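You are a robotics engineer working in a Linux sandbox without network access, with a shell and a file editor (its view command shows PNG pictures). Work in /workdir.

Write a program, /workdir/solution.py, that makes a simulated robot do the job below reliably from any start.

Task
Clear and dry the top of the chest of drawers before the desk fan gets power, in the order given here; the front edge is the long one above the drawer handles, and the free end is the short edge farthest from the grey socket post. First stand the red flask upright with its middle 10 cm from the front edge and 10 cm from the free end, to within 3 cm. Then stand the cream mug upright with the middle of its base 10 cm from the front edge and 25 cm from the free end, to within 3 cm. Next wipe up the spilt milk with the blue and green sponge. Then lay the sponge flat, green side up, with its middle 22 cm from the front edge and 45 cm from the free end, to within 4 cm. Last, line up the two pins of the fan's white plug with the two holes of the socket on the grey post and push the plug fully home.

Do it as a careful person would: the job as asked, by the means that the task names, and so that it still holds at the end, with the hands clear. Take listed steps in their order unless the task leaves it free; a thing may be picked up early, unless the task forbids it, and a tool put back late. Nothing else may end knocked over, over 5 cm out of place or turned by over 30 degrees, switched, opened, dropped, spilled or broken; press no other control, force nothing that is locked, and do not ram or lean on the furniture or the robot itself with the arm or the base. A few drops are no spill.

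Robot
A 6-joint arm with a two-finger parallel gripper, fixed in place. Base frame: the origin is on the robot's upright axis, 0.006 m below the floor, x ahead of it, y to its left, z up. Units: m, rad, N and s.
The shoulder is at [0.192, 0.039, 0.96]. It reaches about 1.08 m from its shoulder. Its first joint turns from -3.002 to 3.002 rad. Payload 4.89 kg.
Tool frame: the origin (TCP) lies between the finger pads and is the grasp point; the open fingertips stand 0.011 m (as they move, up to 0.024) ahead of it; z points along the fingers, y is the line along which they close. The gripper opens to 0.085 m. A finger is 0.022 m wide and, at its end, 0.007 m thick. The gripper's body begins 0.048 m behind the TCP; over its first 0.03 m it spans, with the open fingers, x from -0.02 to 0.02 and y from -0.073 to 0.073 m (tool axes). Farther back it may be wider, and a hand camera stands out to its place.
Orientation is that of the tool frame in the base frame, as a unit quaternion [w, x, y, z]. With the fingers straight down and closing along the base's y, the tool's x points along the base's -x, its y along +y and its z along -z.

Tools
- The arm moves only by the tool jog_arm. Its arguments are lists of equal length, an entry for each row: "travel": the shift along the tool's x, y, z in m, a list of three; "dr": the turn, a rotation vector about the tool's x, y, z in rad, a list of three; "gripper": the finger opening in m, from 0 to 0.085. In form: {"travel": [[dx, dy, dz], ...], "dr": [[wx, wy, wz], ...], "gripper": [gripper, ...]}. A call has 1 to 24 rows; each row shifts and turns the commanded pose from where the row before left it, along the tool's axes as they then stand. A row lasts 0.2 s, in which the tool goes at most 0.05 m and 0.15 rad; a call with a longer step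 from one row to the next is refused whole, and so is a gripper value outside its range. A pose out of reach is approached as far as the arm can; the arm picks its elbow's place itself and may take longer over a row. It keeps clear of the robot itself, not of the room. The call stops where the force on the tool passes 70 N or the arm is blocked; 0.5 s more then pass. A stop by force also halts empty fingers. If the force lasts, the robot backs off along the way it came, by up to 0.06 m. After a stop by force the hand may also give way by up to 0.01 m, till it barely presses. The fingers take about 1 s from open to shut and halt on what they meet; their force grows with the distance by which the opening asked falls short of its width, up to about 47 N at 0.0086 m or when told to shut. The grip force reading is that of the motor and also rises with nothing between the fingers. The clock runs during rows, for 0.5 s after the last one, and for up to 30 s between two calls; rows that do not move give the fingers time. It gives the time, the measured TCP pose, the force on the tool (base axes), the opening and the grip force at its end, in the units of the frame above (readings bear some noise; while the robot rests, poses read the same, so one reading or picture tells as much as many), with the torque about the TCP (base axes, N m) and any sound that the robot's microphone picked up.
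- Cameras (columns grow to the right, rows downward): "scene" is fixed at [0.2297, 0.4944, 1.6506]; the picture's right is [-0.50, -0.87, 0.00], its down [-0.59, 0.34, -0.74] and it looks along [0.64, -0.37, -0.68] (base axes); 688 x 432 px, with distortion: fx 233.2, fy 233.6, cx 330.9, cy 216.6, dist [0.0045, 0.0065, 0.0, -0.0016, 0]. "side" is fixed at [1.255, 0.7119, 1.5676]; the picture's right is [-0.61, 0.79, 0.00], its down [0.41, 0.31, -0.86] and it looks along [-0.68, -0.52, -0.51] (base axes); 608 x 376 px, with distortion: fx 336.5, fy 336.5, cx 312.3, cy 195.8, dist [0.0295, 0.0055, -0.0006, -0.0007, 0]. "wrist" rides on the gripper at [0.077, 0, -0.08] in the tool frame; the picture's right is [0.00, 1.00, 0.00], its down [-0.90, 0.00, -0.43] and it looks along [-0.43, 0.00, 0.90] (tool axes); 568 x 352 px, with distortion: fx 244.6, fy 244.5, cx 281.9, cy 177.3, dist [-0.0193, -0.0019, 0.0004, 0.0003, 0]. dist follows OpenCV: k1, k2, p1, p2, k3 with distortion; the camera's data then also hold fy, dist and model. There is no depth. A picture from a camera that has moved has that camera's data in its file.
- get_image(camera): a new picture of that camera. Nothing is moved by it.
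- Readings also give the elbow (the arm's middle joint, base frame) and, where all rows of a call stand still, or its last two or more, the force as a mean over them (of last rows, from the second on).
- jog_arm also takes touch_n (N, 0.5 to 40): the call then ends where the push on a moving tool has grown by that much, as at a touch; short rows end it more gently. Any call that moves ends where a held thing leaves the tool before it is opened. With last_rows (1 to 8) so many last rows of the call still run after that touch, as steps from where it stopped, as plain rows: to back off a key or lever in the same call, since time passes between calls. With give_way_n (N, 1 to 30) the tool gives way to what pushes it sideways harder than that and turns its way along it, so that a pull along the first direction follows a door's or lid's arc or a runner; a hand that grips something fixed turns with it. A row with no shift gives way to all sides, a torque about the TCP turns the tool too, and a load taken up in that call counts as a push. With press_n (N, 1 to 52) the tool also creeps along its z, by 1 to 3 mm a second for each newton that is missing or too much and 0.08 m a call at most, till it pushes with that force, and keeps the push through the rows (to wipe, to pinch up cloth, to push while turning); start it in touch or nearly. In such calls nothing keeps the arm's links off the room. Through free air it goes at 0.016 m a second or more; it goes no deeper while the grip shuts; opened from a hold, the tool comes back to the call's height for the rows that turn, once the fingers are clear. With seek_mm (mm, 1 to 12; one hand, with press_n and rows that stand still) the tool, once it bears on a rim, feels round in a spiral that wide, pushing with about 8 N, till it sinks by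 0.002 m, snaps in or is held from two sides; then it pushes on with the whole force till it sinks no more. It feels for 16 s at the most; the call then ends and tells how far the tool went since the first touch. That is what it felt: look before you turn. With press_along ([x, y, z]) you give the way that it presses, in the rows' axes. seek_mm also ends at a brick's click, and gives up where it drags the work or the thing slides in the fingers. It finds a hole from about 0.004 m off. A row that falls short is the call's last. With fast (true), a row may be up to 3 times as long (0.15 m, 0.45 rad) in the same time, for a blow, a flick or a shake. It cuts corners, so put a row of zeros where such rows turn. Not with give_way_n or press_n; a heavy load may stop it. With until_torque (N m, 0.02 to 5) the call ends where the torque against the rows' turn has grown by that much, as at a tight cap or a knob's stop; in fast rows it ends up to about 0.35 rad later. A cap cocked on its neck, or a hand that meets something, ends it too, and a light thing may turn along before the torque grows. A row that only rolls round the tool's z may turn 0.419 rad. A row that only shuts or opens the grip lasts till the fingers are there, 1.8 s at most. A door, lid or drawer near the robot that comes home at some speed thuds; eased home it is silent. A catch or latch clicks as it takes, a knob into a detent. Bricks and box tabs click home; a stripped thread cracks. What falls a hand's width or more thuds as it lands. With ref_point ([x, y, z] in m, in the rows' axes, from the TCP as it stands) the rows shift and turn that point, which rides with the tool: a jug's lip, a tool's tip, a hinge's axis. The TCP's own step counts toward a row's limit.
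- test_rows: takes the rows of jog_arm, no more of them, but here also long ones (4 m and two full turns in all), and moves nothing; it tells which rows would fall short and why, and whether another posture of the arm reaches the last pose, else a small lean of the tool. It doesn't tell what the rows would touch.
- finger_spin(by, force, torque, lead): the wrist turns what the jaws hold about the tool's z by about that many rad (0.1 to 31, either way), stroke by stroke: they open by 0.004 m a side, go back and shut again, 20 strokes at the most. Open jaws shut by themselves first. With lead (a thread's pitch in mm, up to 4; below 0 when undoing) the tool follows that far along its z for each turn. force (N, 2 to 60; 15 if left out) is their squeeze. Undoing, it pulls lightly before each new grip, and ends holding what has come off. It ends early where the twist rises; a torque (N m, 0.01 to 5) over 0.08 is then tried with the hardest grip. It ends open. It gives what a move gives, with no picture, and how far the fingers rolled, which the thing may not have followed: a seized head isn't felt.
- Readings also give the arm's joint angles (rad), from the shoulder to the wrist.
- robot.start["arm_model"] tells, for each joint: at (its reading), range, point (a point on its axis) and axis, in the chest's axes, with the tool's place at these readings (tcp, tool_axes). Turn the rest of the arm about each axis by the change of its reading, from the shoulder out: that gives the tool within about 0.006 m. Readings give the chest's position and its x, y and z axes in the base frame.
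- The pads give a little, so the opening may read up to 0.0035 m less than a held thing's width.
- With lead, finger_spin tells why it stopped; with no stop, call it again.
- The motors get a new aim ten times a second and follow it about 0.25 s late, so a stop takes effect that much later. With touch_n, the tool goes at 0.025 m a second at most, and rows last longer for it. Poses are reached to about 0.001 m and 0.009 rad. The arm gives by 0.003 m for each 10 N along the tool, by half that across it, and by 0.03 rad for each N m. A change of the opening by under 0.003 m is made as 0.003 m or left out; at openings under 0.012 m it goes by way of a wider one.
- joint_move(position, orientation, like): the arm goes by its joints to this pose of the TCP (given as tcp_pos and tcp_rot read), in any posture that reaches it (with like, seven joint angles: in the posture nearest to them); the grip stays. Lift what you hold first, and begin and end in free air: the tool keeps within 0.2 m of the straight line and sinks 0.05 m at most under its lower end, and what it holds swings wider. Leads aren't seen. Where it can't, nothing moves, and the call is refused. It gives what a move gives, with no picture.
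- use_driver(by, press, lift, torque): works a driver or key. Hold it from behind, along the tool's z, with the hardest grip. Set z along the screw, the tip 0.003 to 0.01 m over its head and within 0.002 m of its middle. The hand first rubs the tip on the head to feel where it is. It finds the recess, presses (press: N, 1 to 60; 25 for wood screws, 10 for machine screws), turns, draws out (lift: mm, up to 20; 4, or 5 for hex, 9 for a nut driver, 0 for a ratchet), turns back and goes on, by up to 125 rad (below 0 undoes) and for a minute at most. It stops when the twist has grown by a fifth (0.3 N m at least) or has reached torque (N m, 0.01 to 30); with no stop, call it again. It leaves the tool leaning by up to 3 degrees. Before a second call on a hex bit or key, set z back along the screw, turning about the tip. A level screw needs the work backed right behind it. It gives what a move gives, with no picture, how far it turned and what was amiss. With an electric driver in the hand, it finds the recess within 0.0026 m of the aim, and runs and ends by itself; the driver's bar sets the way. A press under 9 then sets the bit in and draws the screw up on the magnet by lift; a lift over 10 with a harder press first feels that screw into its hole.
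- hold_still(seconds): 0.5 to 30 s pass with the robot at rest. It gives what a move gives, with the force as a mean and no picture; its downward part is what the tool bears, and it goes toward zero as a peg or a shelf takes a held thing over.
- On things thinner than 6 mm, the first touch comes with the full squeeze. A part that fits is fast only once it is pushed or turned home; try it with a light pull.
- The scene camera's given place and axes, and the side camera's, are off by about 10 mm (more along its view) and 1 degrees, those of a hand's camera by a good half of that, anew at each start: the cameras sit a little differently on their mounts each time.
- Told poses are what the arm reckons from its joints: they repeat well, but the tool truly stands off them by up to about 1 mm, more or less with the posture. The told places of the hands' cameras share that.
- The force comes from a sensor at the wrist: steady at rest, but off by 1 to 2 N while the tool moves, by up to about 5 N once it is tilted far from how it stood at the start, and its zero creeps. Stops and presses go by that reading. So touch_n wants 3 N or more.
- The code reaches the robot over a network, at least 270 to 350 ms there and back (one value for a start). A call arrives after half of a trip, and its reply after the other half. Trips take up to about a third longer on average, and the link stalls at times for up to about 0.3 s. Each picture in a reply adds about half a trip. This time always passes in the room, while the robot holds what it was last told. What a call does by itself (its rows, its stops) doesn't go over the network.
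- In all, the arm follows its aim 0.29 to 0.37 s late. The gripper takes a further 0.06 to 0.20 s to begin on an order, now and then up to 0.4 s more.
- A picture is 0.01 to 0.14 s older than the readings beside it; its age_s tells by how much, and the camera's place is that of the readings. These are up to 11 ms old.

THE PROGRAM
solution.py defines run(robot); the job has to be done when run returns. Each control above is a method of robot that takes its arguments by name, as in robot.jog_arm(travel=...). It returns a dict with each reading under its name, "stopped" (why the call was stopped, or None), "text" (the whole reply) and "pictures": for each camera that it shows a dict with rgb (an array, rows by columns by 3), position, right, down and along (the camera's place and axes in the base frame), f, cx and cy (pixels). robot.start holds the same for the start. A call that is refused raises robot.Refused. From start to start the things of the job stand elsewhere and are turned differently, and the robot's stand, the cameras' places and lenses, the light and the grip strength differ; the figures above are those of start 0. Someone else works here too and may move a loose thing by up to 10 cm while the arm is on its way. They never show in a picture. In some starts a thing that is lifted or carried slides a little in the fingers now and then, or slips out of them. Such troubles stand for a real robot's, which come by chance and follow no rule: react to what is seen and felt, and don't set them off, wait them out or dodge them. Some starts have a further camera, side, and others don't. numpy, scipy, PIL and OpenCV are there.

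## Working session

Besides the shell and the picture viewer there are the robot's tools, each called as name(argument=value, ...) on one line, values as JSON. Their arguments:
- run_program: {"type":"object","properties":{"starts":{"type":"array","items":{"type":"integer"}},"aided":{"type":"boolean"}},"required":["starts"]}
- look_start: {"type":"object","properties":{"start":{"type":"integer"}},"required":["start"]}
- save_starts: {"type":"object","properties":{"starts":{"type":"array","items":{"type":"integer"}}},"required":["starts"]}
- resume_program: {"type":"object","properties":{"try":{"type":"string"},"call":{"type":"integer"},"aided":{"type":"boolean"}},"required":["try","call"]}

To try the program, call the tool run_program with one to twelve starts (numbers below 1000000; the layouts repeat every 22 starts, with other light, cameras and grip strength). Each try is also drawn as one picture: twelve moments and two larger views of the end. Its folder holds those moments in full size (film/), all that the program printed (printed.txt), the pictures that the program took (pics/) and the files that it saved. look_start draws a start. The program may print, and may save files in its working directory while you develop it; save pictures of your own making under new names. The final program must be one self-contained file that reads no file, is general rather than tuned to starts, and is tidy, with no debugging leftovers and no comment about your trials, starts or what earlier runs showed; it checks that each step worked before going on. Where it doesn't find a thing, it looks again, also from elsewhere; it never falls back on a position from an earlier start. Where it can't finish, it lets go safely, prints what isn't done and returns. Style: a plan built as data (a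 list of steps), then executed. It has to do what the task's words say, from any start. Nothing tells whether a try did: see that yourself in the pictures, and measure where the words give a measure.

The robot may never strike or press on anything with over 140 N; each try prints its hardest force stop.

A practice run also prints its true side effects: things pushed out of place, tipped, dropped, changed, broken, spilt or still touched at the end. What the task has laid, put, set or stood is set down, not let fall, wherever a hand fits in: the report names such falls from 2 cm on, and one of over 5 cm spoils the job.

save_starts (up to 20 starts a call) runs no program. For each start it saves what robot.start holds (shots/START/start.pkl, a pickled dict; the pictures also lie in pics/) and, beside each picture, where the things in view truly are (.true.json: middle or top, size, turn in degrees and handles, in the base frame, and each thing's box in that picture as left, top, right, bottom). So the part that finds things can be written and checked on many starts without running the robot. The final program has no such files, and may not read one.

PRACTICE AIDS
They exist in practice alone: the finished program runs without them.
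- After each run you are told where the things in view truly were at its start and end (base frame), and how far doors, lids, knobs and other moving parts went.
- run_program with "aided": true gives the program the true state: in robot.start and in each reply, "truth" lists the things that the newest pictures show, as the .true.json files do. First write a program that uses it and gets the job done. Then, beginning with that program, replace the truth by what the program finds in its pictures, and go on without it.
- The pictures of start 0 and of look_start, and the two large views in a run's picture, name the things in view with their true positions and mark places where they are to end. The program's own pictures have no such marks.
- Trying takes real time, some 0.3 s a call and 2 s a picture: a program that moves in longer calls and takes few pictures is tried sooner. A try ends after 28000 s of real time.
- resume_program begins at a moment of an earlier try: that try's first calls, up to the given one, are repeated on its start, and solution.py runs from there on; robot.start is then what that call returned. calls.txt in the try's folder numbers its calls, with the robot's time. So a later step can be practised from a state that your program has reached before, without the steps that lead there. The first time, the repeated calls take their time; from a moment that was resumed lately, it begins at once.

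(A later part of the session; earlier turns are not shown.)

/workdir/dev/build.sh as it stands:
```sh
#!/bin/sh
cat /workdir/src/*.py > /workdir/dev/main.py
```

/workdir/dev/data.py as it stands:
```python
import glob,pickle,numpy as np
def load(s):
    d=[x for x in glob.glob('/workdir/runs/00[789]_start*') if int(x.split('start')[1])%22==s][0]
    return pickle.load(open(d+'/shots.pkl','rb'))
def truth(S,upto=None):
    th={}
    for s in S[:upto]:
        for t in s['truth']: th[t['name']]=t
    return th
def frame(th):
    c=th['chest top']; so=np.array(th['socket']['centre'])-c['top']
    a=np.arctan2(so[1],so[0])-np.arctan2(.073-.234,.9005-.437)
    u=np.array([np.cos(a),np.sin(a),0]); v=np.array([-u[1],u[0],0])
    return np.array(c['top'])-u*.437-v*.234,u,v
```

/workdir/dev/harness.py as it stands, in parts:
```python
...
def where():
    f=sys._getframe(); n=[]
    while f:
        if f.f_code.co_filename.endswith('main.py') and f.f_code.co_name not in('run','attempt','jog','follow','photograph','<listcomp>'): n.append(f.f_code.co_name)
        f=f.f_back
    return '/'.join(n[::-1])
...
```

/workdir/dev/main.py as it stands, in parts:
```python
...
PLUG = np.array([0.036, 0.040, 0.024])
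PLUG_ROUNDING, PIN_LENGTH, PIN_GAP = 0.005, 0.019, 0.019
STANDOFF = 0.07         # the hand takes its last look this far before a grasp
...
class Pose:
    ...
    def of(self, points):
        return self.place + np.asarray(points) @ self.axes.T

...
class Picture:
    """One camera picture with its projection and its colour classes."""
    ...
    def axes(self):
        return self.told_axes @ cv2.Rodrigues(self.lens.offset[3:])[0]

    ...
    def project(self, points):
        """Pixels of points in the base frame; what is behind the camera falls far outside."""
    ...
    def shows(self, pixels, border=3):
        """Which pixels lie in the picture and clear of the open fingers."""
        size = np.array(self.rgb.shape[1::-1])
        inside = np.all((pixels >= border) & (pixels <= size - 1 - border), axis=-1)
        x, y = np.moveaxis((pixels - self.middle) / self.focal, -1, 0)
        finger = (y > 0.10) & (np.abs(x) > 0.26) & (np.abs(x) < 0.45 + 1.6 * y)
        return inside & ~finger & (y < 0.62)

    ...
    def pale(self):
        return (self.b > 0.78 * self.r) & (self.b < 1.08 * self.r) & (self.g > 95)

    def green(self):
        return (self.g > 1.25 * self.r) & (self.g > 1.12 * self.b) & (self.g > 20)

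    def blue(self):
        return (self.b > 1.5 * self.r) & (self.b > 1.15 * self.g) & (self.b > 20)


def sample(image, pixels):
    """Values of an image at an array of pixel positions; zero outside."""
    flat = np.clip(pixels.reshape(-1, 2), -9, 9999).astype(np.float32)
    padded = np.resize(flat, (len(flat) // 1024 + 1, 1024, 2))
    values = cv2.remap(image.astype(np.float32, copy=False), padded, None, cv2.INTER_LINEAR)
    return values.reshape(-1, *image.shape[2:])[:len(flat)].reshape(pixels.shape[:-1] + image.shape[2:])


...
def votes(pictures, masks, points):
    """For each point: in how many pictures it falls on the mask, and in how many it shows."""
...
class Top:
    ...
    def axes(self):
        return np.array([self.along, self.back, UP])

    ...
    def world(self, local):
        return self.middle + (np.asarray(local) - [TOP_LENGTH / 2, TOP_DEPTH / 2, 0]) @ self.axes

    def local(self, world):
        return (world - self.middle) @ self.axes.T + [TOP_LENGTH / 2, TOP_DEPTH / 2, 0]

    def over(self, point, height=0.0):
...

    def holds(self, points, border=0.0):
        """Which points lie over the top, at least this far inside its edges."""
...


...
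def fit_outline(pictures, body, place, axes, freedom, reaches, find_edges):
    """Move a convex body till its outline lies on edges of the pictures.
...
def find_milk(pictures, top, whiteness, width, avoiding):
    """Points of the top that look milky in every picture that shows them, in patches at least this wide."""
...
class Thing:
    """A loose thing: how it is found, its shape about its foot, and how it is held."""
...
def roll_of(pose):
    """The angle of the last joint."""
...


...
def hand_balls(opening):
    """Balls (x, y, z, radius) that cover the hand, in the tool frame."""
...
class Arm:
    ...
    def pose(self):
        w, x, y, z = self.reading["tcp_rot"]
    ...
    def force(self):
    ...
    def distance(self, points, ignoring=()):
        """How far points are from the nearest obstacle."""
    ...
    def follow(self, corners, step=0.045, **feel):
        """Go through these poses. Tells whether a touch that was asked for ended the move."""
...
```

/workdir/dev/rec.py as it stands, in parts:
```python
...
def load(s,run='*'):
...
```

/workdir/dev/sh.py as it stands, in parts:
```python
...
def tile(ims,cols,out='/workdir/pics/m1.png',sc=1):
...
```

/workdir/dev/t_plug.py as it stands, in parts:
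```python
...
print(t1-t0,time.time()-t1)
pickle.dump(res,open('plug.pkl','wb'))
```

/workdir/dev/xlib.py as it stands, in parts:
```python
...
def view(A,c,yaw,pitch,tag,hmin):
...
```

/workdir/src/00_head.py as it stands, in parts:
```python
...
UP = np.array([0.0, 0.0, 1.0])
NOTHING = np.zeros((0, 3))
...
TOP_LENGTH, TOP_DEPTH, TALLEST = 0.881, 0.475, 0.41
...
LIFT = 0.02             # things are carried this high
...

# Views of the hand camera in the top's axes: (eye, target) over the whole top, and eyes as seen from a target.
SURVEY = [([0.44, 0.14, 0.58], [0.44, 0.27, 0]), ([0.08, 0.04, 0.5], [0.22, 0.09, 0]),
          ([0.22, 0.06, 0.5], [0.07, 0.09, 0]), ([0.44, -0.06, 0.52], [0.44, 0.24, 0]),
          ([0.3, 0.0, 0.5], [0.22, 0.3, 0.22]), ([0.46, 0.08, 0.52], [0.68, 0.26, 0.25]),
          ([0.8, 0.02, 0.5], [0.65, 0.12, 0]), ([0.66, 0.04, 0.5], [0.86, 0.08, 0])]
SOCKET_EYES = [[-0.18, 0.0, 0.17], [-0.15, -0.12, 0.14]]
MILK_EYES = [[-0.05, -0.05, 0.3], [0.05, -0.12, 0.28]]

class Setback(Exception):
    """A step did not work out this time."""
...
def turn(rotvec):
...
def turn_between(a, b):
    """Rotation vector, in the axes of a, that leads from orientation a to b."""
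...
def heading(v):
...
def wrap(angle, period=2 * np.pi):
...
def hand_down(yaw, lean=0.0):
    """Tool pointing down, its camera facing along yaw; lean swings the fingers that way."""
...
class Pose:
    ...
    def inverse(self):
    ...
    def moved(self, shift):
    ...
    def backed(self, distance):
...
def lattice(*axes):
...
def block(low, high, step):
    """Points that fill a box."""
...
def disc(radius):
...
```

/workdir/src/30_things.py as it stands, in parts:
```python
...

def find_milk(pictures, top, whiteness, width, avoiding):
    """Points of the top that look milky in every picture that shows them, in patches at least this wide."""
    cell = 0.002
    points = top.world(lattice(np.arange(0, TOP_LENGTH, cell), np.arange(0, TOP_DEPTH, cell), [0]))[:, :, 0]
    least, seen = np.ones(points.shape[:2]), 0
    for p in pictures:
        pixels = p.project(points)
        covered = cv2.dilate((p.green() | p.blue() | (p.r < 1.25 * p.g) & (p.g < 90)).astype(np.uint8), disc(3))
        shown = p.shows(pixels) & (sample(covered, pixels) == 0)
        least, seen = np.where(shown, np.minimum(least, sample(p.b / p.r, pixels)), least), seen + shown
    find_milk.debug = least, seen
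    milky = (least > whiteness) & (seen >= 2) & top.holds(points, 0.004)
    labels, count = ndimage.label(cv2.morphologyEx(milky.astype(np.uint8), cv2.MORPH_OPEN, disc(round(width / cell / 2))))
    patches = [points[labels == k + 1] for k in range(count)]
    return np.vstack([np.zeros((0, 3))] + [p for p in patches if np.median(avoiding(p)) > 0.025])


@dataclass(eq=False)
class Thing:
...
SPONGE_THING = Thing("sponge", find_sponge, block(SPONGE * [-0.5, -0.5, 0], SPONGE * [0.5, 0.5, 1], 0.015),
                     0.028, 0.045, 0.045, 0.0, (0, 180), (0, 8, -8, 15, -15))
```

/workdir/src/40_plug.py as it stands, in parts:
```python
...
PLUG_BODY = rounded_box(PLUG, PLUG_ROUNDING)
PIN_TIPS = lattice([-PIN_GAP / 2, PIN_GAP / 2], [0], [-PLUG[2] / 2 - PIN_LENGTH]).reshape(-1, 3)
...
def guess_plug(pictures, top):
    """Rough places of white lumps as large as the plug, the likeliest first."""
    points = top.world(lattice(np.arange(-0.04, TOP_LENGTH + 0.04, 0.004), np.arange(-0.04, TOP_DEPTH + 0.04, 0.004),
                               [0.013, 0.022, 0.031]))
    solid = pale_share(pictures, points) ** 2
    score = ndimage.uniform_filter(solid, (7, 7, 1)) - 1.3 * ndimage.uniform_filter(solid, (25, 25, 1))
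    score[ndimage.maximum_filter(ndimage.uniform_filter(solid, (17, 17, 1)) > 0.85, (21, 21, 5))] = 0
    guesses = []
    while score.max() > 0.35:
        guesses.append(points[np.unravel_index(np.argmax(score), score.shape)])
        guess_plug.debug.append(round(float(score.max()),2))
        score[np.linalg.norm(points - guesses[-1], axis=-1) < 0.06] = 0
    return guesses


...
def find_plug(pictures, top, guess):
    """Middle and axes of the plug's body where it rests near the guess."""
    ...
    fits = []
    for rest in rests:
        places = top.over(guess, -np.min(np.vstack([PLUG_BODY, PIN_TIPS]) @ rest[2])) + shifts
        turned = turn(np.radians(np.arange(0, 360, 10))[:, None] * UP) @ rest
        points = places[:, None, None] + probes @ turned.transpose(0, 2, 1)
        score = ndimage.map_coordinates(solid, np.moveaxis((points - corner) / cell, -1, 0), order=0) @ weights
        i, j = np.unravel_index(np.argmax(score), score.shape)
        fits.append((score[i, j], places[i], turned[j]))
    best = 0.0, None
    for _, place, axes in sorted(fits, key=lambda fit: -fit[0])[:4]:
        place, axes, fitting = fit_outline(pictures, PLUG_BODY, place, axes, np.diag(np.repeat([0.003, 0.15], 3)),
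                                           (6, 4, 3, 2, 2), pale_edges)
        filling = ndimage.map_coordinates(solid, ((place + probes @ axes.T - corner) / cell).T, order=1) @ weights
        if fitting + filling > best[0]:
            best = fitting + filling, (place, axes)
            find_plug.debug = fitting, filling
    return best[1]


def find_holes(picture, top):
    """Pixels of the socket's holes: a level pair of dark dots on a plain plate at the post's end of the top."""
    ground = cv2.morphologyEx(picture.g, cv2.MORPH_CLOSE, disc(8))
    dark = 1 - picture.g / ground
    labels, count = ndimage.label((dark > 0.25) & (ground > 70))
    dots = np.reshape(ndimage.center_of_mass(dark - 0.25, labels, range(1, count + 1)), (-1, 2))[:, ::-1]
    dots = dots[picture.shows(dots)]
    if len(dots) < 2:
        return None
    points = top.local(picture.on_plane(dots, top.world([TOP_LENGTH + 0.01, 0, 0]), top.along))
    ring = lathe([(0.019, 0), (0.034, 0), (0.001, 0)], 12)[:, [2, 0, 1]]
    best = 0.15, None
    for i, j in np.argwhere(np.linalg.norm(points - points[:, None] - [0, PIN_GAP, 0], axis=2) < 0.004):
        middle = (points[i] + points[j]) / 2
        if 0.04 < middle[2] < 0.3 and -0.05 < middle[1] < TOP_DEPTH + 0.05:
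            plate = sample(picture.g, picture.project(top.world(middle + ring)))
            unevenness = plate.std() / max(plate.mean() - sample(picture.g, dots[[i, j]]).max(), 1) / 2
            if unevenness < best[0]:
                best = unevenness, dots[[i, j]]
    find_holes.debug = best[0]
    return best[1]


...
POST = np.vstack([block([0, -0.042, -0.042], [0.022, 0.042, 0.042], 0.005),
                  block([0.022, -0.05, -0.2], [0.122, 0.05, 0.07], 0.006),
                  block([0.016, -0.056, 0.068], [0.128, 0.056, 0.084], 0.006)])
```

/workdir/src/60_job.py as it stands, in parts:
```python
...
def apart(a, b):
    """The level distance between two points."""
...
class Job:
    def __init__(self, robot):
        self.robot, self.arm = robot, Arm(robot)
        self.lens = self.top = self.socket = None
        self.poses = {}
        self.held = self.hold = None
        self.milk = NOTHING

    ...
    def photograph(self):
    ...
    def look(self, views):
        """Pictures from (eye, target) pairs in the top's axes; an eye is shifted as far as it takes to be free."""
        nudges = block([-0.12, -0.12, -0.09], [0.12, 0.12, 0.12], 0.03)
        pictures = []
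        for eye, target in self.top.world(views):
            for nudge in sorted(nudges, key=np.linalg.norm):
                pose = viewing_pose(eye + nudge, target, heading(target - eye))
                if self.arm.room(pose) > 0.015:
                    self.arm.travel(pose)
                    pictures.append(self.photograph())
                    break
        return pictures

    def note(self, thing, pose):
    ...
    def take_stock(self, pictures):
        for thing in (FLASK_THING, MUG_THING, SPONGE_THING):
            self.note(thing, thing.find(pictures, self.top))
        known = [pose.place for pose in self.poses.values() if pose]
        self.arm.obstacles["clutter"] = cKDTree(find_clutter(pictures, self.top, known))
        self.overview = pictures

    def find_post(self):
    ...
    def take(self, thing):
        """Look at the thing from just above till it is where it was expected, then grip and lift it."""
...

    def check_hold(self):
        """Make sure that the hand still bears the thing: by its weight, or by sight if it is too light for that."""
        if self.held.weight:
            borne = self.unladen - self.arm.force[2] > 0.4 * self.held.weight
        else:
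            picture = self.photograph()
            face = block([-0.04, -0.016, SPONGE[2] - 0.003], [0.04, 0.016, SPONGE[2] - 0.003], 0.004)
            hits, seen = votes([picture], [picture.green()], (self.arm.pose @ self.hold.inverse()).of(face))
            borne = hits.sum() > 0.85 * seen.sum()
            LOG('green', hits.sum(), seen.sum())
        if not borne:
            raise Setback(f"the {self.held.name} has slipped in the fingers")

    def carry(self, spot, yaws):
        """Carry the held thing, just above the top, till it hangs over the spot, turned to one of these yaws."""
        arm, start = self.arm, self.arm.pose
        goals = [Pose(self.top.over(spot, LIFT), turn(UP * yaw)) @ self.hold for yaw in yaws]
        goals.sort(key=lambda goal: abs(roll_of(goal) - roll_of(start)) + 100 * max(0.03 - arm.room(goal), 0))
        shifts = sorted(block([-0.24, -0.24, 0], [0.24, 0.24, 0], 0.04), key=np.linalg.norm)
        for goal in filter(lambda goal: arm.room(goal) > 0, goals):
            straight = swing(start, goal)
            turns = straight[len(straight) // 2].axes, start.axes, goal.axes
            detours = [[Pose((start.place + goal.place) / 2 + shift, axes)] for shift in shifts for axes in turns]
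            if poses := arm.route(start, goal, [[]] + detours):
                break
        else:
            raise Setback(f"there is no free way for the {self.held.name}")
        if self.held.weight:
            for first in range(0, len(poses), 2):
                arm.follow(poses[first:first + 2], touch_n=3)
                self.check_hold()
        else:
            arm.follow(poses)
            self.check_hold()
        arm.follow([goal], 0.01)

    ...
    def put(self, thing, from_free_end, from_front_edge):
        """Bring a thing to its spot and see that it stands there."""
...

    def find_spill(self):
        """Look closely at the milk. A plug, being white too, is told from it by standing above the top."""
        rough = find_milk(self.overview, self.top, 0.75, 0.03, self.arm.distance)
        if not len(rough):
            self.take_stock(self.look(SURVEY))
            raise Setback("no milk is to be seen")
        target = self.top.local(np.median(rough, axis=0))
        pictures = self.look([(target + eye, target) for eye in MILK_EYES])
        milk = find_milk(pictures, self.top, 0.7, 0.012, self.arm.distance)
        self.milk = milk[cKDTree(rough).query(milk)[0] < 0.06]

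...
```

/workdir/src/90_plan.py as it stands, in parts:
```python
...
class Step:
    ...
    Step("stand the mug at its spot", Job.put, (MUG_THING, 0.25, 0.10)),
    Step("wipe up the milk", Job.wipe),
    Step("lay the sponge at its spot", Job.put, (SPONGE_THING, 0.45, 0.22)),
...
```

View /workdir/pics/m1.png

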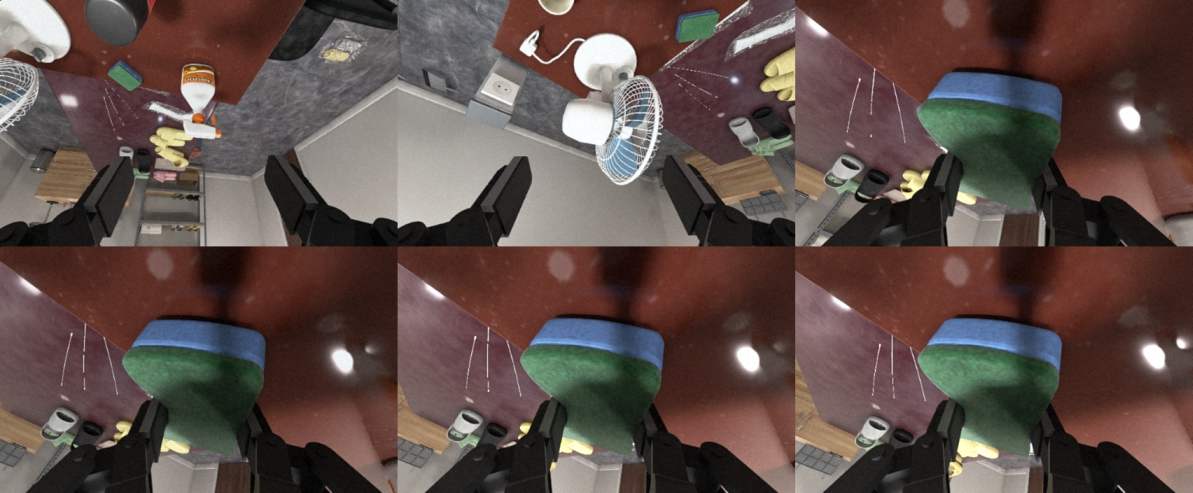

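```bash
cd /workdir && python3 - <<'E'
p='src/60_job.py'; s=open(p).read()
a=s.index("    def check_hold"); b=s.index("    def carry")
s=s[:a]+'''    def check_hold(self):
        """Make sure that the hand still bears the thing: by its weight, or by sight if it is too light for that."""
        arm = self.arm
        if self.held.weight:
            borne = self.unladen - arm.force[2] > 0.4 * self.held.weight
        else:
            picture = self.photograph()
            hits, seen = votes([picture], [picture.green() | picture.blue()], arm.pose.of(arm.load[arm.load[:, 0] > 0.01]))
            borne = hits.sum() > 0.4 * seen.sum()
            LOG('green', hits.sum(), seen.sum())
        if not borne or arm.reading["finger_force"] < 2.5:
            raise Setback(f"the {self.held.name} has slipped in the fingers")

'''+s[b:]
open(p,'w').write(s)
E
dev/build.sh
```

```text
(no output)
```

run_program(starts=[2], aided=true)

```text
start 2: the program ran to its end; ended at 294 s after 142 calls; force stops 0; side effects: none; picture: runs/013_start2/film.png
truly, at the start (base frame, m): vacuum flask middle [0.583, 0.057, 1.052], turned 69.0 degrees; chest top top [0.706, 0.016, 0.925], turned -84.0 degrees; mug middle [0.55, -0.166, 0.973], turned -174.0 degrees; sponge middle [0.89, 0.032, 0.941]; desk fan plug middle [0.595, -0.349, 0.947], turned -179.0 degrees; socket middle [0.595, -0.462, 1.055], turned -174.0 degrees; desk fan cord middle [0.636, -0.297, 0.969]; flask cup middle [0.583, 0.057, 1.157], turned 69.0 degrees
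truly, at the end (base frame, m): vacuum flask middle [0.532, 0.339, 1.052], turned 99.0 degrees; chest top top [0.706, 0.016, 0.925], turned -84.0 degrees; mug middle [0.535, 0.18, 0.973], turned -142.0 degrees; sponge middle [0.684, 0.006, 0.941]; desk fan plug middle [0.595, -0.349, 0.947], turned -179.0 degrees; socket middle [0.595, -0.462, 1.055], turned -174.0 degrees; top chest drawer middle [0.632, 0.008, 0.788], slid to -0.0 (shut 0.0, open 0.381); desk fan middle [0.807, -0.239, 1.125], turned 116.0 degrees; desk fan speed dial middle [0.87, -0.208, 0.972], turned to 0.0 degrees (shut 0.0, open 120.0); spray bottle middle [0.787, 0.263, 1.06], turned -74.0 degrees; desk fan cord middle [0.636, -0.297, 0.969]; desk fan vanes middle [0.845, -0.221, 1.19], turned to -0.0 degrees (shut 0.0, open 180.0); spray bottle trigger middle [0.777, 0.299, 1.15], turned to -0.0 degrees (shut 0.0, open 20.0); flask cup middle [0.532, 0.339, 1.157], turned 99.0 degrees; second chest drawer middle [0.631, 0.008, 0.595], slid to 0.0 (shut 0.0, open 0.381); spare tie bag middle [1.035, 0.037, 0.782]
truly, parts that move: desk fan vanes turns from 0 (shut) to 180 (open) degrees: -0 at the start, -0 to -0 on the way, -0 at the end; spray bottle trigger turns from 0 (shut) to 20 (open) degrees: -0 at the start, -0 to -0 on the way, -0 at the end; desk fan speed dial turns from 0 (shut) to 120 (open) degrees: 0 at the start, 0 to 0 on the way, 0 at the end; top chest drawer slides from 0 (shut) to 381 (open) mm: -0 at the start, -0 to -0 on the way, -0 at the end; second chest drawer slides from 0 (shut) to 381 (open) mm: 0 at the start, 0 to 0 on the way, 0 at the end
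All done.
```

```bash
cd /workdir && dev/lg 2 wipe.take.grip 36 | grep -v PIC; grep -E "wipe PIC|find_spill/look PIC" runs/013_start2/log.txt | awk '{print $4}' | tr '\n' ' '
```

```text
65 wipe/take/grip t158 [0.4445 0.4249 0.0295] F [-0.6 0.6 3.8] g 0.0454 6 q6 -1.09 
66 wipe/take t160 [0.4452 0.4251 0.0482] F [ 0.3 0.2 -0.3] g 0.0446 5 q6 -1.09 
green 32.3125 39
68 wipe/carry t165 [0.4917 0.0324 0.0479] F [ 0. -0.3 3.1] g 0.0446 6 q6 -2.29 
green 34.125 39
70 wipe/carry t167 [0.4916 0.0325 0.0479] F [ 0.1 -0.4 3. ] g 0.0446 6 q6 -2.29 
71 wipe t170 [0.4929 0.033 0.0334] F [-1. 1.6 4.6] g 0.0454 7 q6 -2.29 {'touch_n': 4} ["stopped in row 8: TOUCH; the commanded pose now lies on the ro
72 wipe t175 [0.5258 0.0441 0.0326] F [-2.7 1.2 5.6] g 0.0454 6 q6 -2.34 {'press_n': 6} 
73 wipe t180 [0.5268 0.034 0.0325] F [1.6 1. 6. ] g 0.0454 7 q6 -2.35 {'press_n': 6} 
74 wipe t182 [0.5268 0.0328 0.0609] F [-0.6 0.7 2.2] g 0.0446 6 q6 -2.35 
75 wipe t184 [0.3753 0.0915 0.0584] F [-0.5 -0.2 2.1] g 0.0446 6 q6 -2.01 
77 wipe t186 [0.4105 0.0917 0.0573] F [-0.7 0.7 2.8] g 0.0446 5 q6 -2.06 
79 wipe t188 [0.4456 0.0914 0.0582] F [-0.5 0.6 2. ] g 0.0446 5 q6 -2.14 
81 wipe t190 [0.4809 0.0918 0.058 ] F [-0.3 1. 2. ] g 0.0446 5 q6 -2.20 
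83 wipe t192 [0.5159 0.0912 0.0576] F [-0.4 0.6 2.1] g 0.0446 6 q6 -2.25 
 > find_milk (10538, array([0.02 , 0.006, 0. ]), array([0.34 , 0.194, 0. ]))
85 wipe/carry t195 [0.491 0.0324 0.048 ] F [0.3 0.4 2.2] g 0.0446 5 q6 -2.29 
green 32.929688 39
87 wipe/carry t197 [0.4926 0.0323 0.0479] F [-0.1 0.5 1.5] g 0.0446 6 q6 -2.30 
88 wipe t199 [0.4927 0.0326 0.0351] F [-1.5 1. 4.7] g 0.0454 6 q6 -2.29 {'touch_n': 4} ["stopped in row 7: TOUCH; the commanded pose now lies on the r
89 wipe t205 [0.5261 0.043 0.0334] F [-2.3 0.8 5.1] g 0.0454 7 q6 -2.33 {'press_n': 6} 
90 wipe t210 [0.5271 0.0328 0.033 ] F [1. 0.6 6.1] g 0.0454 7 q6 -2.35 {'press_n': 6} 
91 wipe t212 [0.5259 0.0325 0.0612] F [-1.1 0.5 1.9] g 0.0446 6 q6 -2.34 
92 wipe t214 [0.3753 0.0913 0.0586] F [-0.9 -0.2 1.8] g 0.0446 5 q6 -2.02 
94 wipe t216 [0.4105 0.0906 0.0572] F [-0.7 0.7 1.7] g 0.0446 5 q6 -2.08 
96 wipe t218 [0.4461 0.0912 0.0579] F [-0.8 0.4 2.1] g 0.0446 6 q6 -2.14 
15 16 20 21 22 23 24 26 27 28 29 30 32 33 34 35 36 38 39 40 41 42 
```

```bash
cd /workdir/dev && python3 rec.py 2 3 0.8 15 22 24 28 34 40
```

```text
(no output)
```

View /workdir/pics/m1.png

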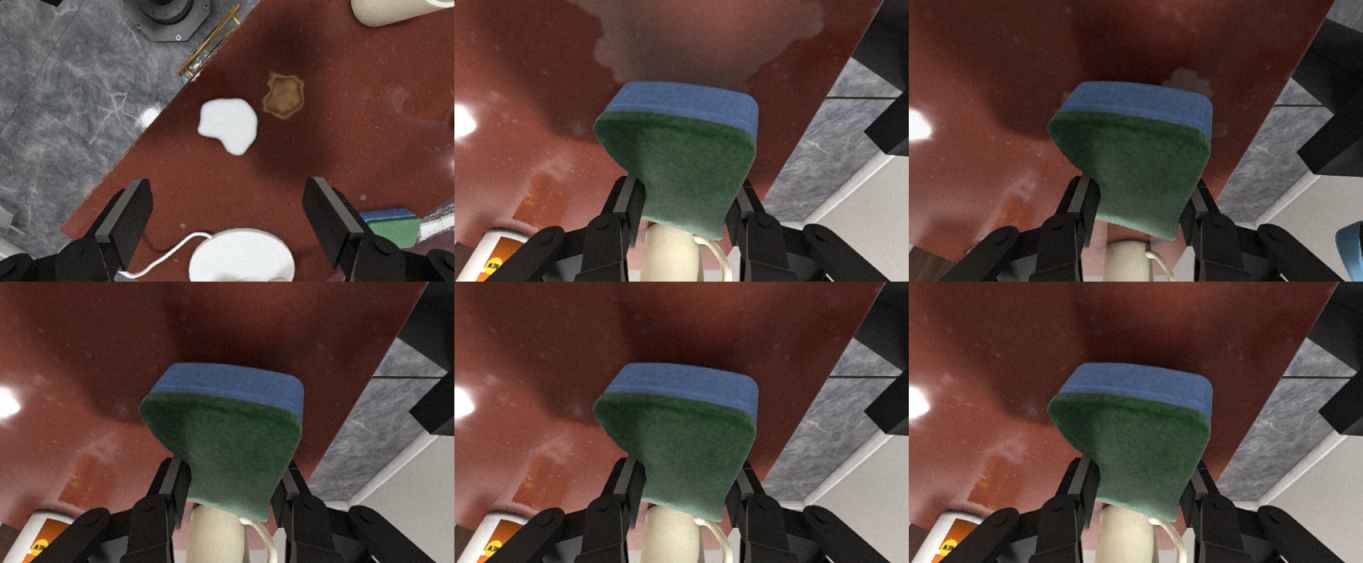

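```bash
cd /workdir/dev && cat > t_film.py <<'E'
from rec import *
ims=[]
for s in map(int,sys.argv[1:]):
  R=load(s); top=R['top']
  for c in R['calls']:
    if c[0]=='find_milk' and 'spill' not in R['shots'][c[1][0]]['tag'] and 'wipe' in R['shots'][c[1][0]]['tag']:
        M.find_milk([R['pic'](i) for i in c[1]],top,.6,.008,R['arm'].distance); l,n=M.find_milk.debug
        l=np.where(n>=2,l,0)[180:340,:120]; z=l[50:110,10:80]; print(s,np.percentile(z[z>0],[5,50,95,99.5]),(z>0).mean())
        ims.append(cv2.applyColorMap(np.clip((l.T[::-1]-.3)/.5*255,0,255).astype(np.uint8),cv2.COLORMAP_JET)[...,::-1])
tile(ims,6,sc=1.5)
E
python3 t_film.py 2
```

```text
2 [0.343 0.434 0.586 0.654] 0.2885714285714286
2 [0.328 0.427 0.463 0.5  ] 0.31285714285714283
2 [0.336 0.429 0.462 0.504] 0.3047619047619048
2 [0.335 0.429 0.465 0.509] 0.31333333333333335
```

View /workdir/pics/m1.png

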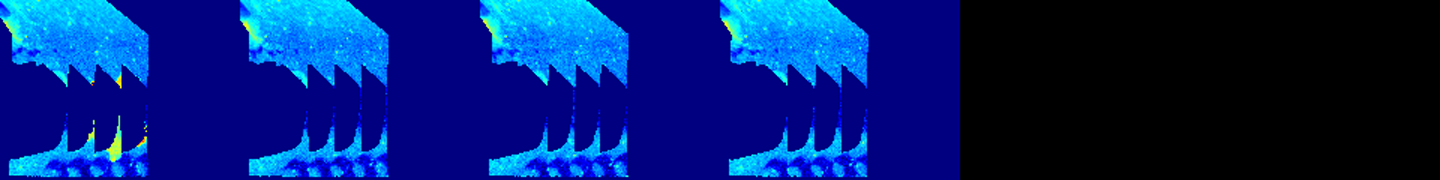

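```bash
cd /workdir && python3 - <<'E'
p='src/30_things.py'; s=open(p).read()
a=s.index("def find_milk"); b=s.index("@dataclass(eq=False)")
s=s[:a]+'''def find_milk(pictures, top, contrast, width):
    """Patches of the top, at least this wide, that are whiter than the rest in every picture that shows them."""
    cell = 0.002
    points = top.world(lattice(np.arange(0, TOP_LENGTH, cell), np.arange(0, TOP_DEPTH, cell), [0]))[:, :, 0]
    whiteness, seen = np.ones(points.shape[:2]), 0
    for p in pictures:
        pixels = p.project(points)
        shown = p.shows(pixels)
        whiteness = np.where(shown, np.minimum(whiteness, sample((2 * p.b - p.g) / p.r, pixels)), whiteness)
        seen = seen + shown
    judged = (seen >= min(3, len(pictures))) & top.holds(points, 0.004)
    find_milk.debug = np.where(judged, whiteness - np.median(whiteness[judged]), -1)
    milky = judged & (whiteness > np.median(whiteness[judged]) + contrast)
    labels, count = ndimage.label(ndimage.binary_opening(milky, disc(round(width / cell / 2))))
    return [points[labels == k + 1] for k in range(count)]


'''+s[b:]
open(p,'w').write(s)

p='src/60_job.py'; s=open(p).read()
a=s.index("    def find_spill")
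s=s[:a]+'''    def milk_near(self, points, contrast):
        """Points with milk on them, at or near these, from a close look."""
        target = self.top.local(points.mean(axis=0))
        patches = find_milk(self.look([(target + eye, target) for eye in MILK_EYES]), self.top, contrast, 0.012)
        return np.vstack([NOTHING] + [patch for patch in patches if cKDTree(points).query(patch)[0].min() < 0.05
                                      and np.median(self.arm.distance(patch)) > 0.025])

    def find_spill(self):
        pictures = self.take_stock(self.look(SURVEY))
        patches = [patch for patch in find_milk(pictures, self.top, PUDDLE, 0.016)
                   if np.median(self.arm.distance(patch)) > 0.025]
        self.milk = self.milk_near(max(patches, key=len), PUDDLE) if patches else NOTHING
        if not len(self.milk):
            raise Setback("no milk is to be seen")

    def rub(self):
        """Press the sponge on the top and take it over the milk and around, in overlapping lanes, three times."""
        arm, top = self.arm, self.top
        low, high = top.local(self.milk).min(axis=0), top.local(self.milk).max(axis=0)
        front, back = max(low[1] - 0.015, 0.024), min(high[1] + 0.01, TOP_DEPTH - 0.024)
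        lanes = np.linspace(low[0] + 0.015, high[0] - 0.015, 2 + int((high[0] - low[0]) / 0.07))
        corners = [top.world([lane, v, 0]) for lane in lanes for v in (front, back, front)]
        self.take(SPONGE_THING)
        for _ in range(3):
            self.carry(corners[0], heading(top.along) + np.array([0, np.pi]))
            arm.follow([arm.pose.moved(-UP * (LIFT + 0.003))], 0.003, touch_n=4)
            arm.follow([arm.pose.moved(corner - corners[0]) for corner in corners[1:]], 0.012,
                       press_n=6, press_along=(-UP @ arm.pose.axes).tolist())
            arm.follow([arm.pose.moved(UP * LIFT)], 0.01)
            self.check_hold()

    def wipe(self, *resting_spot):
        """Wipe till no milk shows. The sponge is put aside each time to give the camera a free view."""
        for contrast in (FILM, FILM, PUDDLE):
            self.rub()
            self.put(SPONGE_THING, *resting_spot)
            left = self.milk_near(self.milk, contrast)
            if not len(left):
                return
            self.milk = np.vstack([self.milk, left])
        raise Setback("some milk is left")

'''
s=s.replace("        self.overview = pictures\n","        return pictures\n")
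open(p,'w').write(s)
p='src/00_head.py'; s=open(p).read()
s=s.replace("MILK_EYES = [[-0.05, -0.05, 0.3], [0.05, -0.12, 0.28]]","MILK_EYES = [[-0.06, -0.06, 0.28], [0.0, -0.02, 0.3], [0.06, -0.09, 0.28]]")
s=s.replace("\n# Views of the hand","PUDDLE, FILM = 0.33, 0.11  # by how much standing milk, and a smear of it, are whiter than the top\n\n# Views of the hand")
open(p,'w').write(s)
p='src/90_plan.py'; s=open(p).read()
s=s.replace('''    Step("wipe up the milk", Job.wipe),''','''    Step("find the milk", Job.find_spill, tries=2),
    Step("wipe up the milk", Job.wipe, (0.45, 0.22)),''')
open(p,'w').write(s)

p='src/40_plug.py'; s=open(p).read()
s=s.replace("            best = fitting + filling, (place, axes)\n","            best = fitting + filling, Pose(place, axes)\n")
s=s.replace("        guess_plug.debug.append(round(float(score.max()),2))\n","")
s=s.replace("    best = 0.0, None\n    for _, place","    best = 1.5, None\n    for _, place")
s=s.replace('''def find_holes(''','''def find_cord(pictures, top, plug):
    """Points of the cord around the plug: those on thin white streaks in all pictures in which the plug leaves them free."""
    points = top.over(plug.place) + block([-0.13, -0.13, 0.002], [0.13, 0.13, 0.11], 0.0025)
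    hits, misses = 0, 0
    for p in pictures:
        streaks = (cv2.morphologyEx(p.g, cv2.MORPH_TOPHAT, disc(11)) > 0.2 * p.g) & p.pale()
        body = cv2.convexHull(p.project(plug.of(PLUG_BODY * 1.1)).astype(np.int32))
        verdict = cv2.fillConvexPoly(np.select([streaks, cv2.dilate(p.pale().astype(np.uint8), disc(1)) > 0],
                                               [1.0, 0.0], -1.0), body, 0)
        pixels = p.project(points)
        vote = sample(verdict, pixels) * p.shows(pixels)
        hits, misses = hits + (vote > 0.5).astype(int), misses + (vote < -0.5).astype(int)
    return points[(hits >= 3) & (misses == 0)]


def unwinding(plug, cord, anchor):
    """The turn about the upright that would make the plug's cord run straight toward the anchor."""
    outlet = heading(-plug.axes[:, 1])
    bearings = heading((cord - plug.place).T)

    def bare(angle):
        return sum(not np.any(np.abs(wrap(bearings - outlet - a)) < 0.1) for a in np.arange(0, angle, np.sign(angle) * 0.1))

    short = wrap(heading(anchor - plug.place) - outlet)
    return min((short, short - np.copysign(2 * np.pi, short)), key=bare)


def find_holes(''')
open(p,'w').write(s)
E
dev/build.sh; cd dev; cat > t_cord.py <<'E'
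from data import *; import main as M, cv2, sys, time
from sh import tile
cal=pickle.load(open('cal.pkl','rb')); pl=pickle.load(open('plug.pkl','rb')); ims=[]; res={}
for s in range(22):
    S=load(s); top,lens=cal[s]; pv=[M.Picture(x['pic'],lens) for x in S if x['tag']=='plug']; P=M.Pose(*pl[s])
    c=res[s]=M.find_cord(pv,top,P); w=M.unwinding(P,c,top.world([.7,.3,0]))
    im=np.zeros((200,200,3),np.uint8); px=lambda q:(((top.local(q)-top.local(P.place))[:,:2]*[760,-760])+100).astype(np.int32)
    cv2.fillConvexPoly(im,cv2.convexHull(px(P.of(M.PLUG_BODY))),(120,120,120))
    c=c[np.argsort(c[:,2])]; col=cv2.applyColorMap(((c[:,2]-top.height)/.11*200+50).astype(np.uint8)[:,None],cv2.COLORMAP_JET)[:,0,::-1]
    for q,k in zip(px(c),col): cv2.circle(im,tuple(q.tolist()),1,k.tolist(),-1)
    cv2.putText(im,'%d w%.0f'%(s,np.degrees(w)),(2,194),0,.5,(255,255,255),1); ims.append(im)
tile(ims,8); pickle.dump(res,open('cord.pkl','wb'))
E
python3 t_cord.py
```

```text
(no output)
```

View /workdir/pics/m1.png

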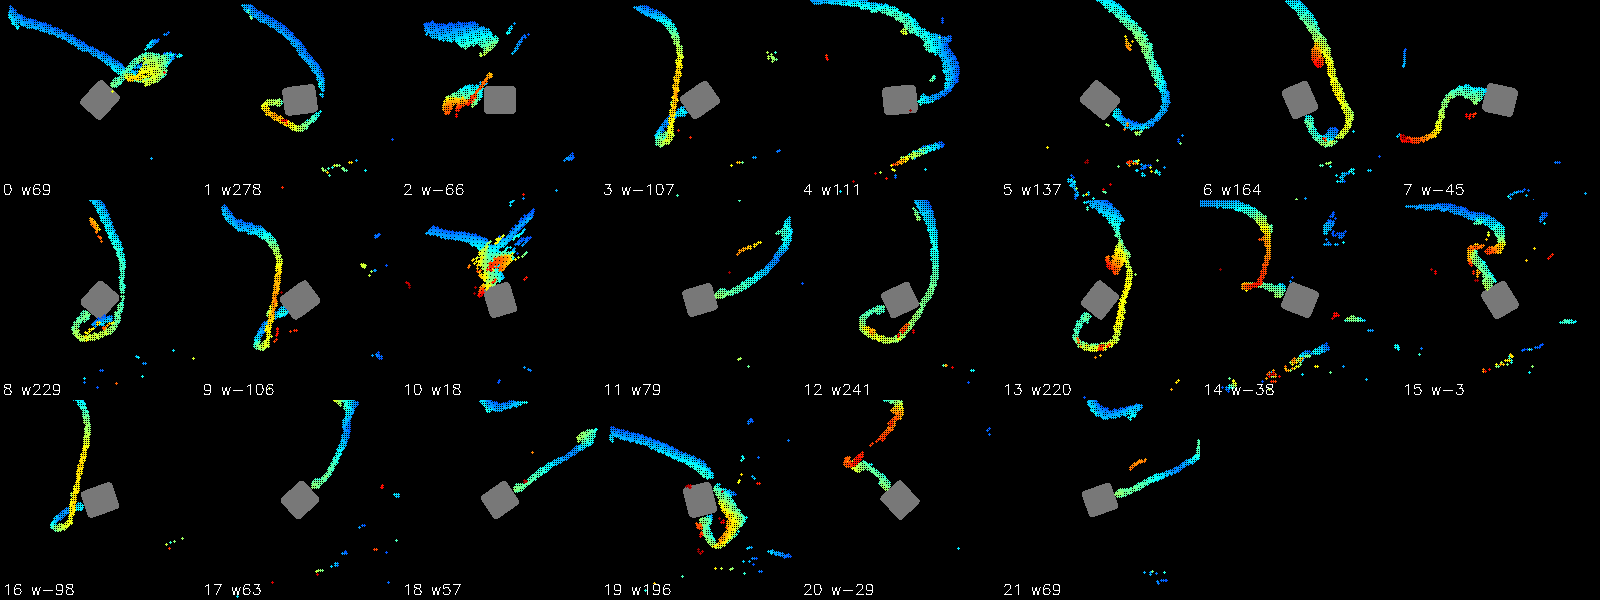

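```bash
cd /workdir && python3 - <<'E'
p='src/40_plug.py'; s=open(p).read()
s=s.replace('''    points = top.over(plug.place) + block([-0.13, -0.13, 0.002], [0.13, 0.13, 0.11], 0.0025)
''','''    points = top.over(plug.place) + lattice(*[np.arange(-0.13, 0.13, 0.0025)] * 2, np.arange(0.002, 0.13, 0.0025))
''')
s=s.replace('''    return points[(hits >= 3) & (misses == 0)]
''','''    labels, _ = ndimage.label((hits >= 3) & (misses == 0), np.ones((3, 3, 3)))
    return points[(labels > 0) & (np.bincount(labels.ravel())[labels] > 100)]
''')
s=s.replace('''def find_cord(''','''def fit_held_plug(picture, expected):
    """Pose of the plug between the finger pads, which leave it free only to shift along them and to pitch."""
    tool = Pose(*picture.tool)
    x, y, z = tool.axes.T
    freedom = np.column_stack([np.r_[0.004 * x, 0, 0, 0], np.r_[0.0005 * y, 0, 0, 0], np.r_[0.004 * z, 0, 0, 0],
                               np.r_[0, 0, 0, 0.01 * x], np.r_[0, 0, 0, 0.2 * y], np.r_[0, 0, 0, 0.01 * z]])
    best = 0.55, None
    fit_held_plug.debug = []
    for pitch, reach in ((0, 8), (0, 24), (0.4, 24), (-0.4, 24)):
        place, axes, fitting = fit_outline([picture], PLUG_BODY, expected.place, turn(y * pitch) @ expected.axes,
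                                           freedom, (reach, reach, 8, 4, 3, 2, 2), pale_edges)
        fit_held_plug.debug.append(np.r_[(place - expected.place) @ expected.axes * 1000, np.degrees(turn_between(expected.axes, axes)), fitting].round(2))
        if fitting > best[0]:
            best = fitting + 0.05, Pose(place, axes)
    return best[1]


def find_cord(''')
s+='''PLUG_THING = Thing("plug", None, np.vstack([block(-PLUG / 2, PLUG / 2, 0.02), PIN_TIPS]), 0.0, PLUG[0], 0.0, 0.0, ())
PLUG_OPENING = 0.052


'''
open(p,'w').write(s)

p='src/60_job.py'; s=open(p).read()
s+='''    # ------------------------------------------------------------ the plug

    def locate_plug(self):
        """Pose of the plug on the top and points of its cord, from close looks all around it."""
        arm, top = self.arm, self.top
        if self.plug_near is None:
            guesses = guess_plug(self.look(SURVEY), top)
        else:
            guesses, self.plug_near = [self.plug_near], None
        for guess in [guess for guess in guesses if arm.distance([guess], ["post", "cord"]) > 0.015][:3]:
            arm.obstacles["cord"] = cKDTree(top.over(guess) + block([-0.12, -0.1, 0], [0.12, 0.1, 0.11], 0.015) @ top.axes)
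            target = top.local(guess)
            pictures = self.look([(target + eye, target) for eye in PLUG_EYES])
            del arm.obstacles["cord"]
            for near in [near for near in guess_plug(pictures, top) if apart(near, guess) < 0.05][:1]:
                if plug := find_plug(pictures, top, near):
                    self.plug_near = plug.place
                    return plug, find_cord(pictures, top, plug)
        raise Setback("the plug is not to be seen on the top")

    def seated(self, gap=0.0):
        """Pose of the plug, cord down, this far from home in the socket."""
        along = self.top.along
        return Pose(self.socket - along * (PLUG[2] / 2 + gap), np.column_stack([np.cross(along, UP), UP, -along]))

    def can_insert(self, grasp, hold, slack_turn):
        """Whether the plug, taken like this, can go home without the fingers in the way or a loop in the cord."""
        home = self.seated() @ hold
        return (abs(roll_of(grasp) - roll_of(home) - slack_turn - 1.2 * self.top.post_side) < np.pi
                and -0.7 < home.axes[2, 2] < -0.15 and home.axes[2, 0] > 0
                and self.arm.room(home, PLUG[0], ["post"]) > 0.005
                and hold.of(hand_balls(PLUG[0])[:, :3])[:, 2].min() > -PLUG[2] / 2 - 0.002)

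    def parking_pose(self, grasp, hold, slack_turn):
        """Pose of the tool that stands the plug in the open with its cord behind it, and the twist left in the cord."""
        spot = self.top.over(self.socket - 0.17 * self.top.along, PLUG[2] / 2 + PIN_LENGTH)
        options = [(None, 2 * np.pi)]
        for yaw in np.radians(np.arange(-90, 91, 15)):
            pose = Pose(spot, turn(UP * (self.top.yaw + np.pi / 2 + yaw))) @ hold
            if min(self.arm.room(pose.backed(d), PLUG_OPENING) for d in (0, STANDOFF)) > 0.003:
                wound = abs(roll_of(grasp) - roll_of(pose) - yaw - slack_turn) > np.pi
                options.append((pose, abs(yaw) + np.pi * wound))
        return min(options, key=lambda option: option[1])

    def choose_plug_hold(self, plug, cord, slack_turn):
        """How to take the plug by its sides, clear of post and cord; if possible so that it can go straight in."""
        options = []
        for yaw, lean, cant, skew, shift in itertools.product(
                (-90, 90), range(-60, 61, 10), (0, 12, -12, 24, -24), (0, 20, -20), (0, 0.008, -0.008)):
            axes = hand_down(np.radians(yaw), np.radians(lean))
            hold = Pose(np.array([0, shift, 0]), axes).backed(0.016)
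            askew = turn(UP * np.radians(skew)) @ axes @ turn([np.radians(cant), 0, 0])
            grasp = plug @ Pose(np.array([0, shift, 0]), askew).backed(0.016 - 0.0002 * abs(cant))
            opening = PLUG_OPENING + 0.0003 * (abs(skew) + abs(cant) / 2)
            room = min(self.arm.room(grasp.backed(d), opening) for d in (0, 0.03, 0.06))
            if room < 0.002 or grasp.of(hand_balls(PLUG[0])[:, :3])[:, 2].min() < self.top.height + 0.007:
                continue
            x, y, z = np.abs(grasp.inverse().of(cord) + [0, 0, 0.1]).T
            pinched = np.sum((x < 0.014) & (y < opening / 2 + 0.01) & (z < 0.125))
            brushed = np.sum((x < 0.025) & (y < 0.07) & (z < 0.09))
            cost = (abs(cant) / 20 + abs(skew) / 20 + abs(shift) * 60 + 200 * max(0.012 - room, 0)
                    + np.sqrt(pinched) / 2 + np.sqrt(brushed) / 8 + abs(lean - 20) / 80)
            options.append((cost, grasp, hold, opening, (yaw, lean, cant, skew, shift, round(room, 3), pinched, brushed)))
        best = np.inf, None
        for cost, grasp, hold, opening, info in sorted(options, key=lambda option: option[0]):
            if cost < best[0] and not self.can_insert(grasp, hold, slack_turn):
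                cost += 2.5 + self.parking_pose(grasp, hold, slack_turn)[1]
            if cost < best[0]:
                best = cost, (grasp, hold, opening)
                self.debug = round(cost, 2), info, self.can_insert(grasp, hold, slack_turn), round(self.parking_pose(grasp, hold, slack_turn)[1], 1)
        if not best[1]:
            raise Setback("there is no room to take the plug")
        return best[1]


'''
s=s.replace("        self.lens = self.top = self.socket = None\n","        self.lens = self.top = self.socket = self.plug_near = None\n")
open(p,'w').write(s)
E
dev/build.sh; cd dev; cat > t_pg.py <<'E'
from data import *; import main as M, time
cal,pl,co,so=[pickle.load(open(n+'.pkl','rb')) for n in ('cal','plug','cord','sock')]
class F: start={'grip_width':.085,'tcp_pos':[.5,0,1.2],'tcp_rot':[0,0,1,0]}
for s in range(22):
    S=load(s); j=M.Job(F); j.top,j.lens=cal[s]; j.arm.top=j.top; j.socket=so[s]
    j.take_stock([M.Picture(x['pic'],j.lens) for x in S if x['tag']=='survey2'])
    j.arm.obstacles['post']=M.cKDTree(j.socket+M.POST@j.top.axes); P=M.Pose(*pl[s])
    c=M.find_cord([M.Picture(x['pic'],j.lens) for x in S if x['tag']=='plug'],j.top,P); w=M.unwinding(P,c,j.top.world([.7,.3,0])); t=time.time()
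    try: j.choose_plug_hold(P,c,w); d=j.debug; print(s,'w%.0f'%np.degrees(w),d[0],*d[1],d[2],d[3],'t%.1f'%(time.time()-t))
    except M.Setback as e: print(s,e)
E
python3 t_pg.py
```

```text
0 w69 0.0 -90 20 0 0 0 0.039 0 0 True 0.0 t1.9
1 w278 8.83 90 0 0 0 0 0.019 91 0 False 1.3 t2.8
2 w-66 3.27 90 0 0 0 0 0.026 0 0 False 0.5 t3.7
3 w-107 2.53 -90 20 0 -20 0.008 0.023 0 70 True 0.0 t1.8
4 w111 0.25 -90 40 0 0 0 0.025 0 0 True 0.0 t1.7
5 w137 0.0 -90 20 0 0 0 0.04 0 0 True 0.0 t1.9
6 w164 0.72 -90 10 -12 0 0 0.033 0 0 True 0.0 t1.9
7 w-45 3.87 90 0 -12 0 0 0.02 0 0 False 0.5 t3.2
8 w229 5.76 -90 10 0 20 0.008 0.021 69 0 True 0.0 t1.6
9 w-106 2.65 -90 20 0 -20 0.008 0.02 0 88 True 0.0 t1.8
10 w18 6.81 90 -60 -24 -20 0.008 0.009 0 0 False 0.0 t2.1
11 w79 0.0 -90 20 0 0 0 0.042 0 0 True 0.0 t1.6
12 w241 6.34 -90 20 12 20 0 0.035 90 0 True 0.0 t3.3
13 w220 4.93 90 10 12 0 -0.008 0.033 0 2 False 1.0 t2.9
14 w-38 2.3 -90 10 24 0 -0.008 0.012 1 0 True 0.0 t2.3
15 w-3 1.2 -90 20 24 0 0 0.013 0 0 True 0.0 t2.1
16 w-98 1.25 -90 40 0 -20 0 0.013 0 0 True 0.0 t1.7
17 w63 0.0 -90 20 0 0 0 0.042 0 0 True 0.0 t2.1
18 w57 0.0 -90 20 0 0 0 0.042 0 0 True 0.0 t1.6
19 w196 5.4 -90 10 -24 20 0.008 0.025 27 0 True 0.0 t2.3
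20 w-29 0.0 -90 20 0 0 0 0.027 0 0 True 0.0 t2.5
21 w69 0.0 -90 20 0 0 0 0.043 0 0 True 0.0 t1.8
```

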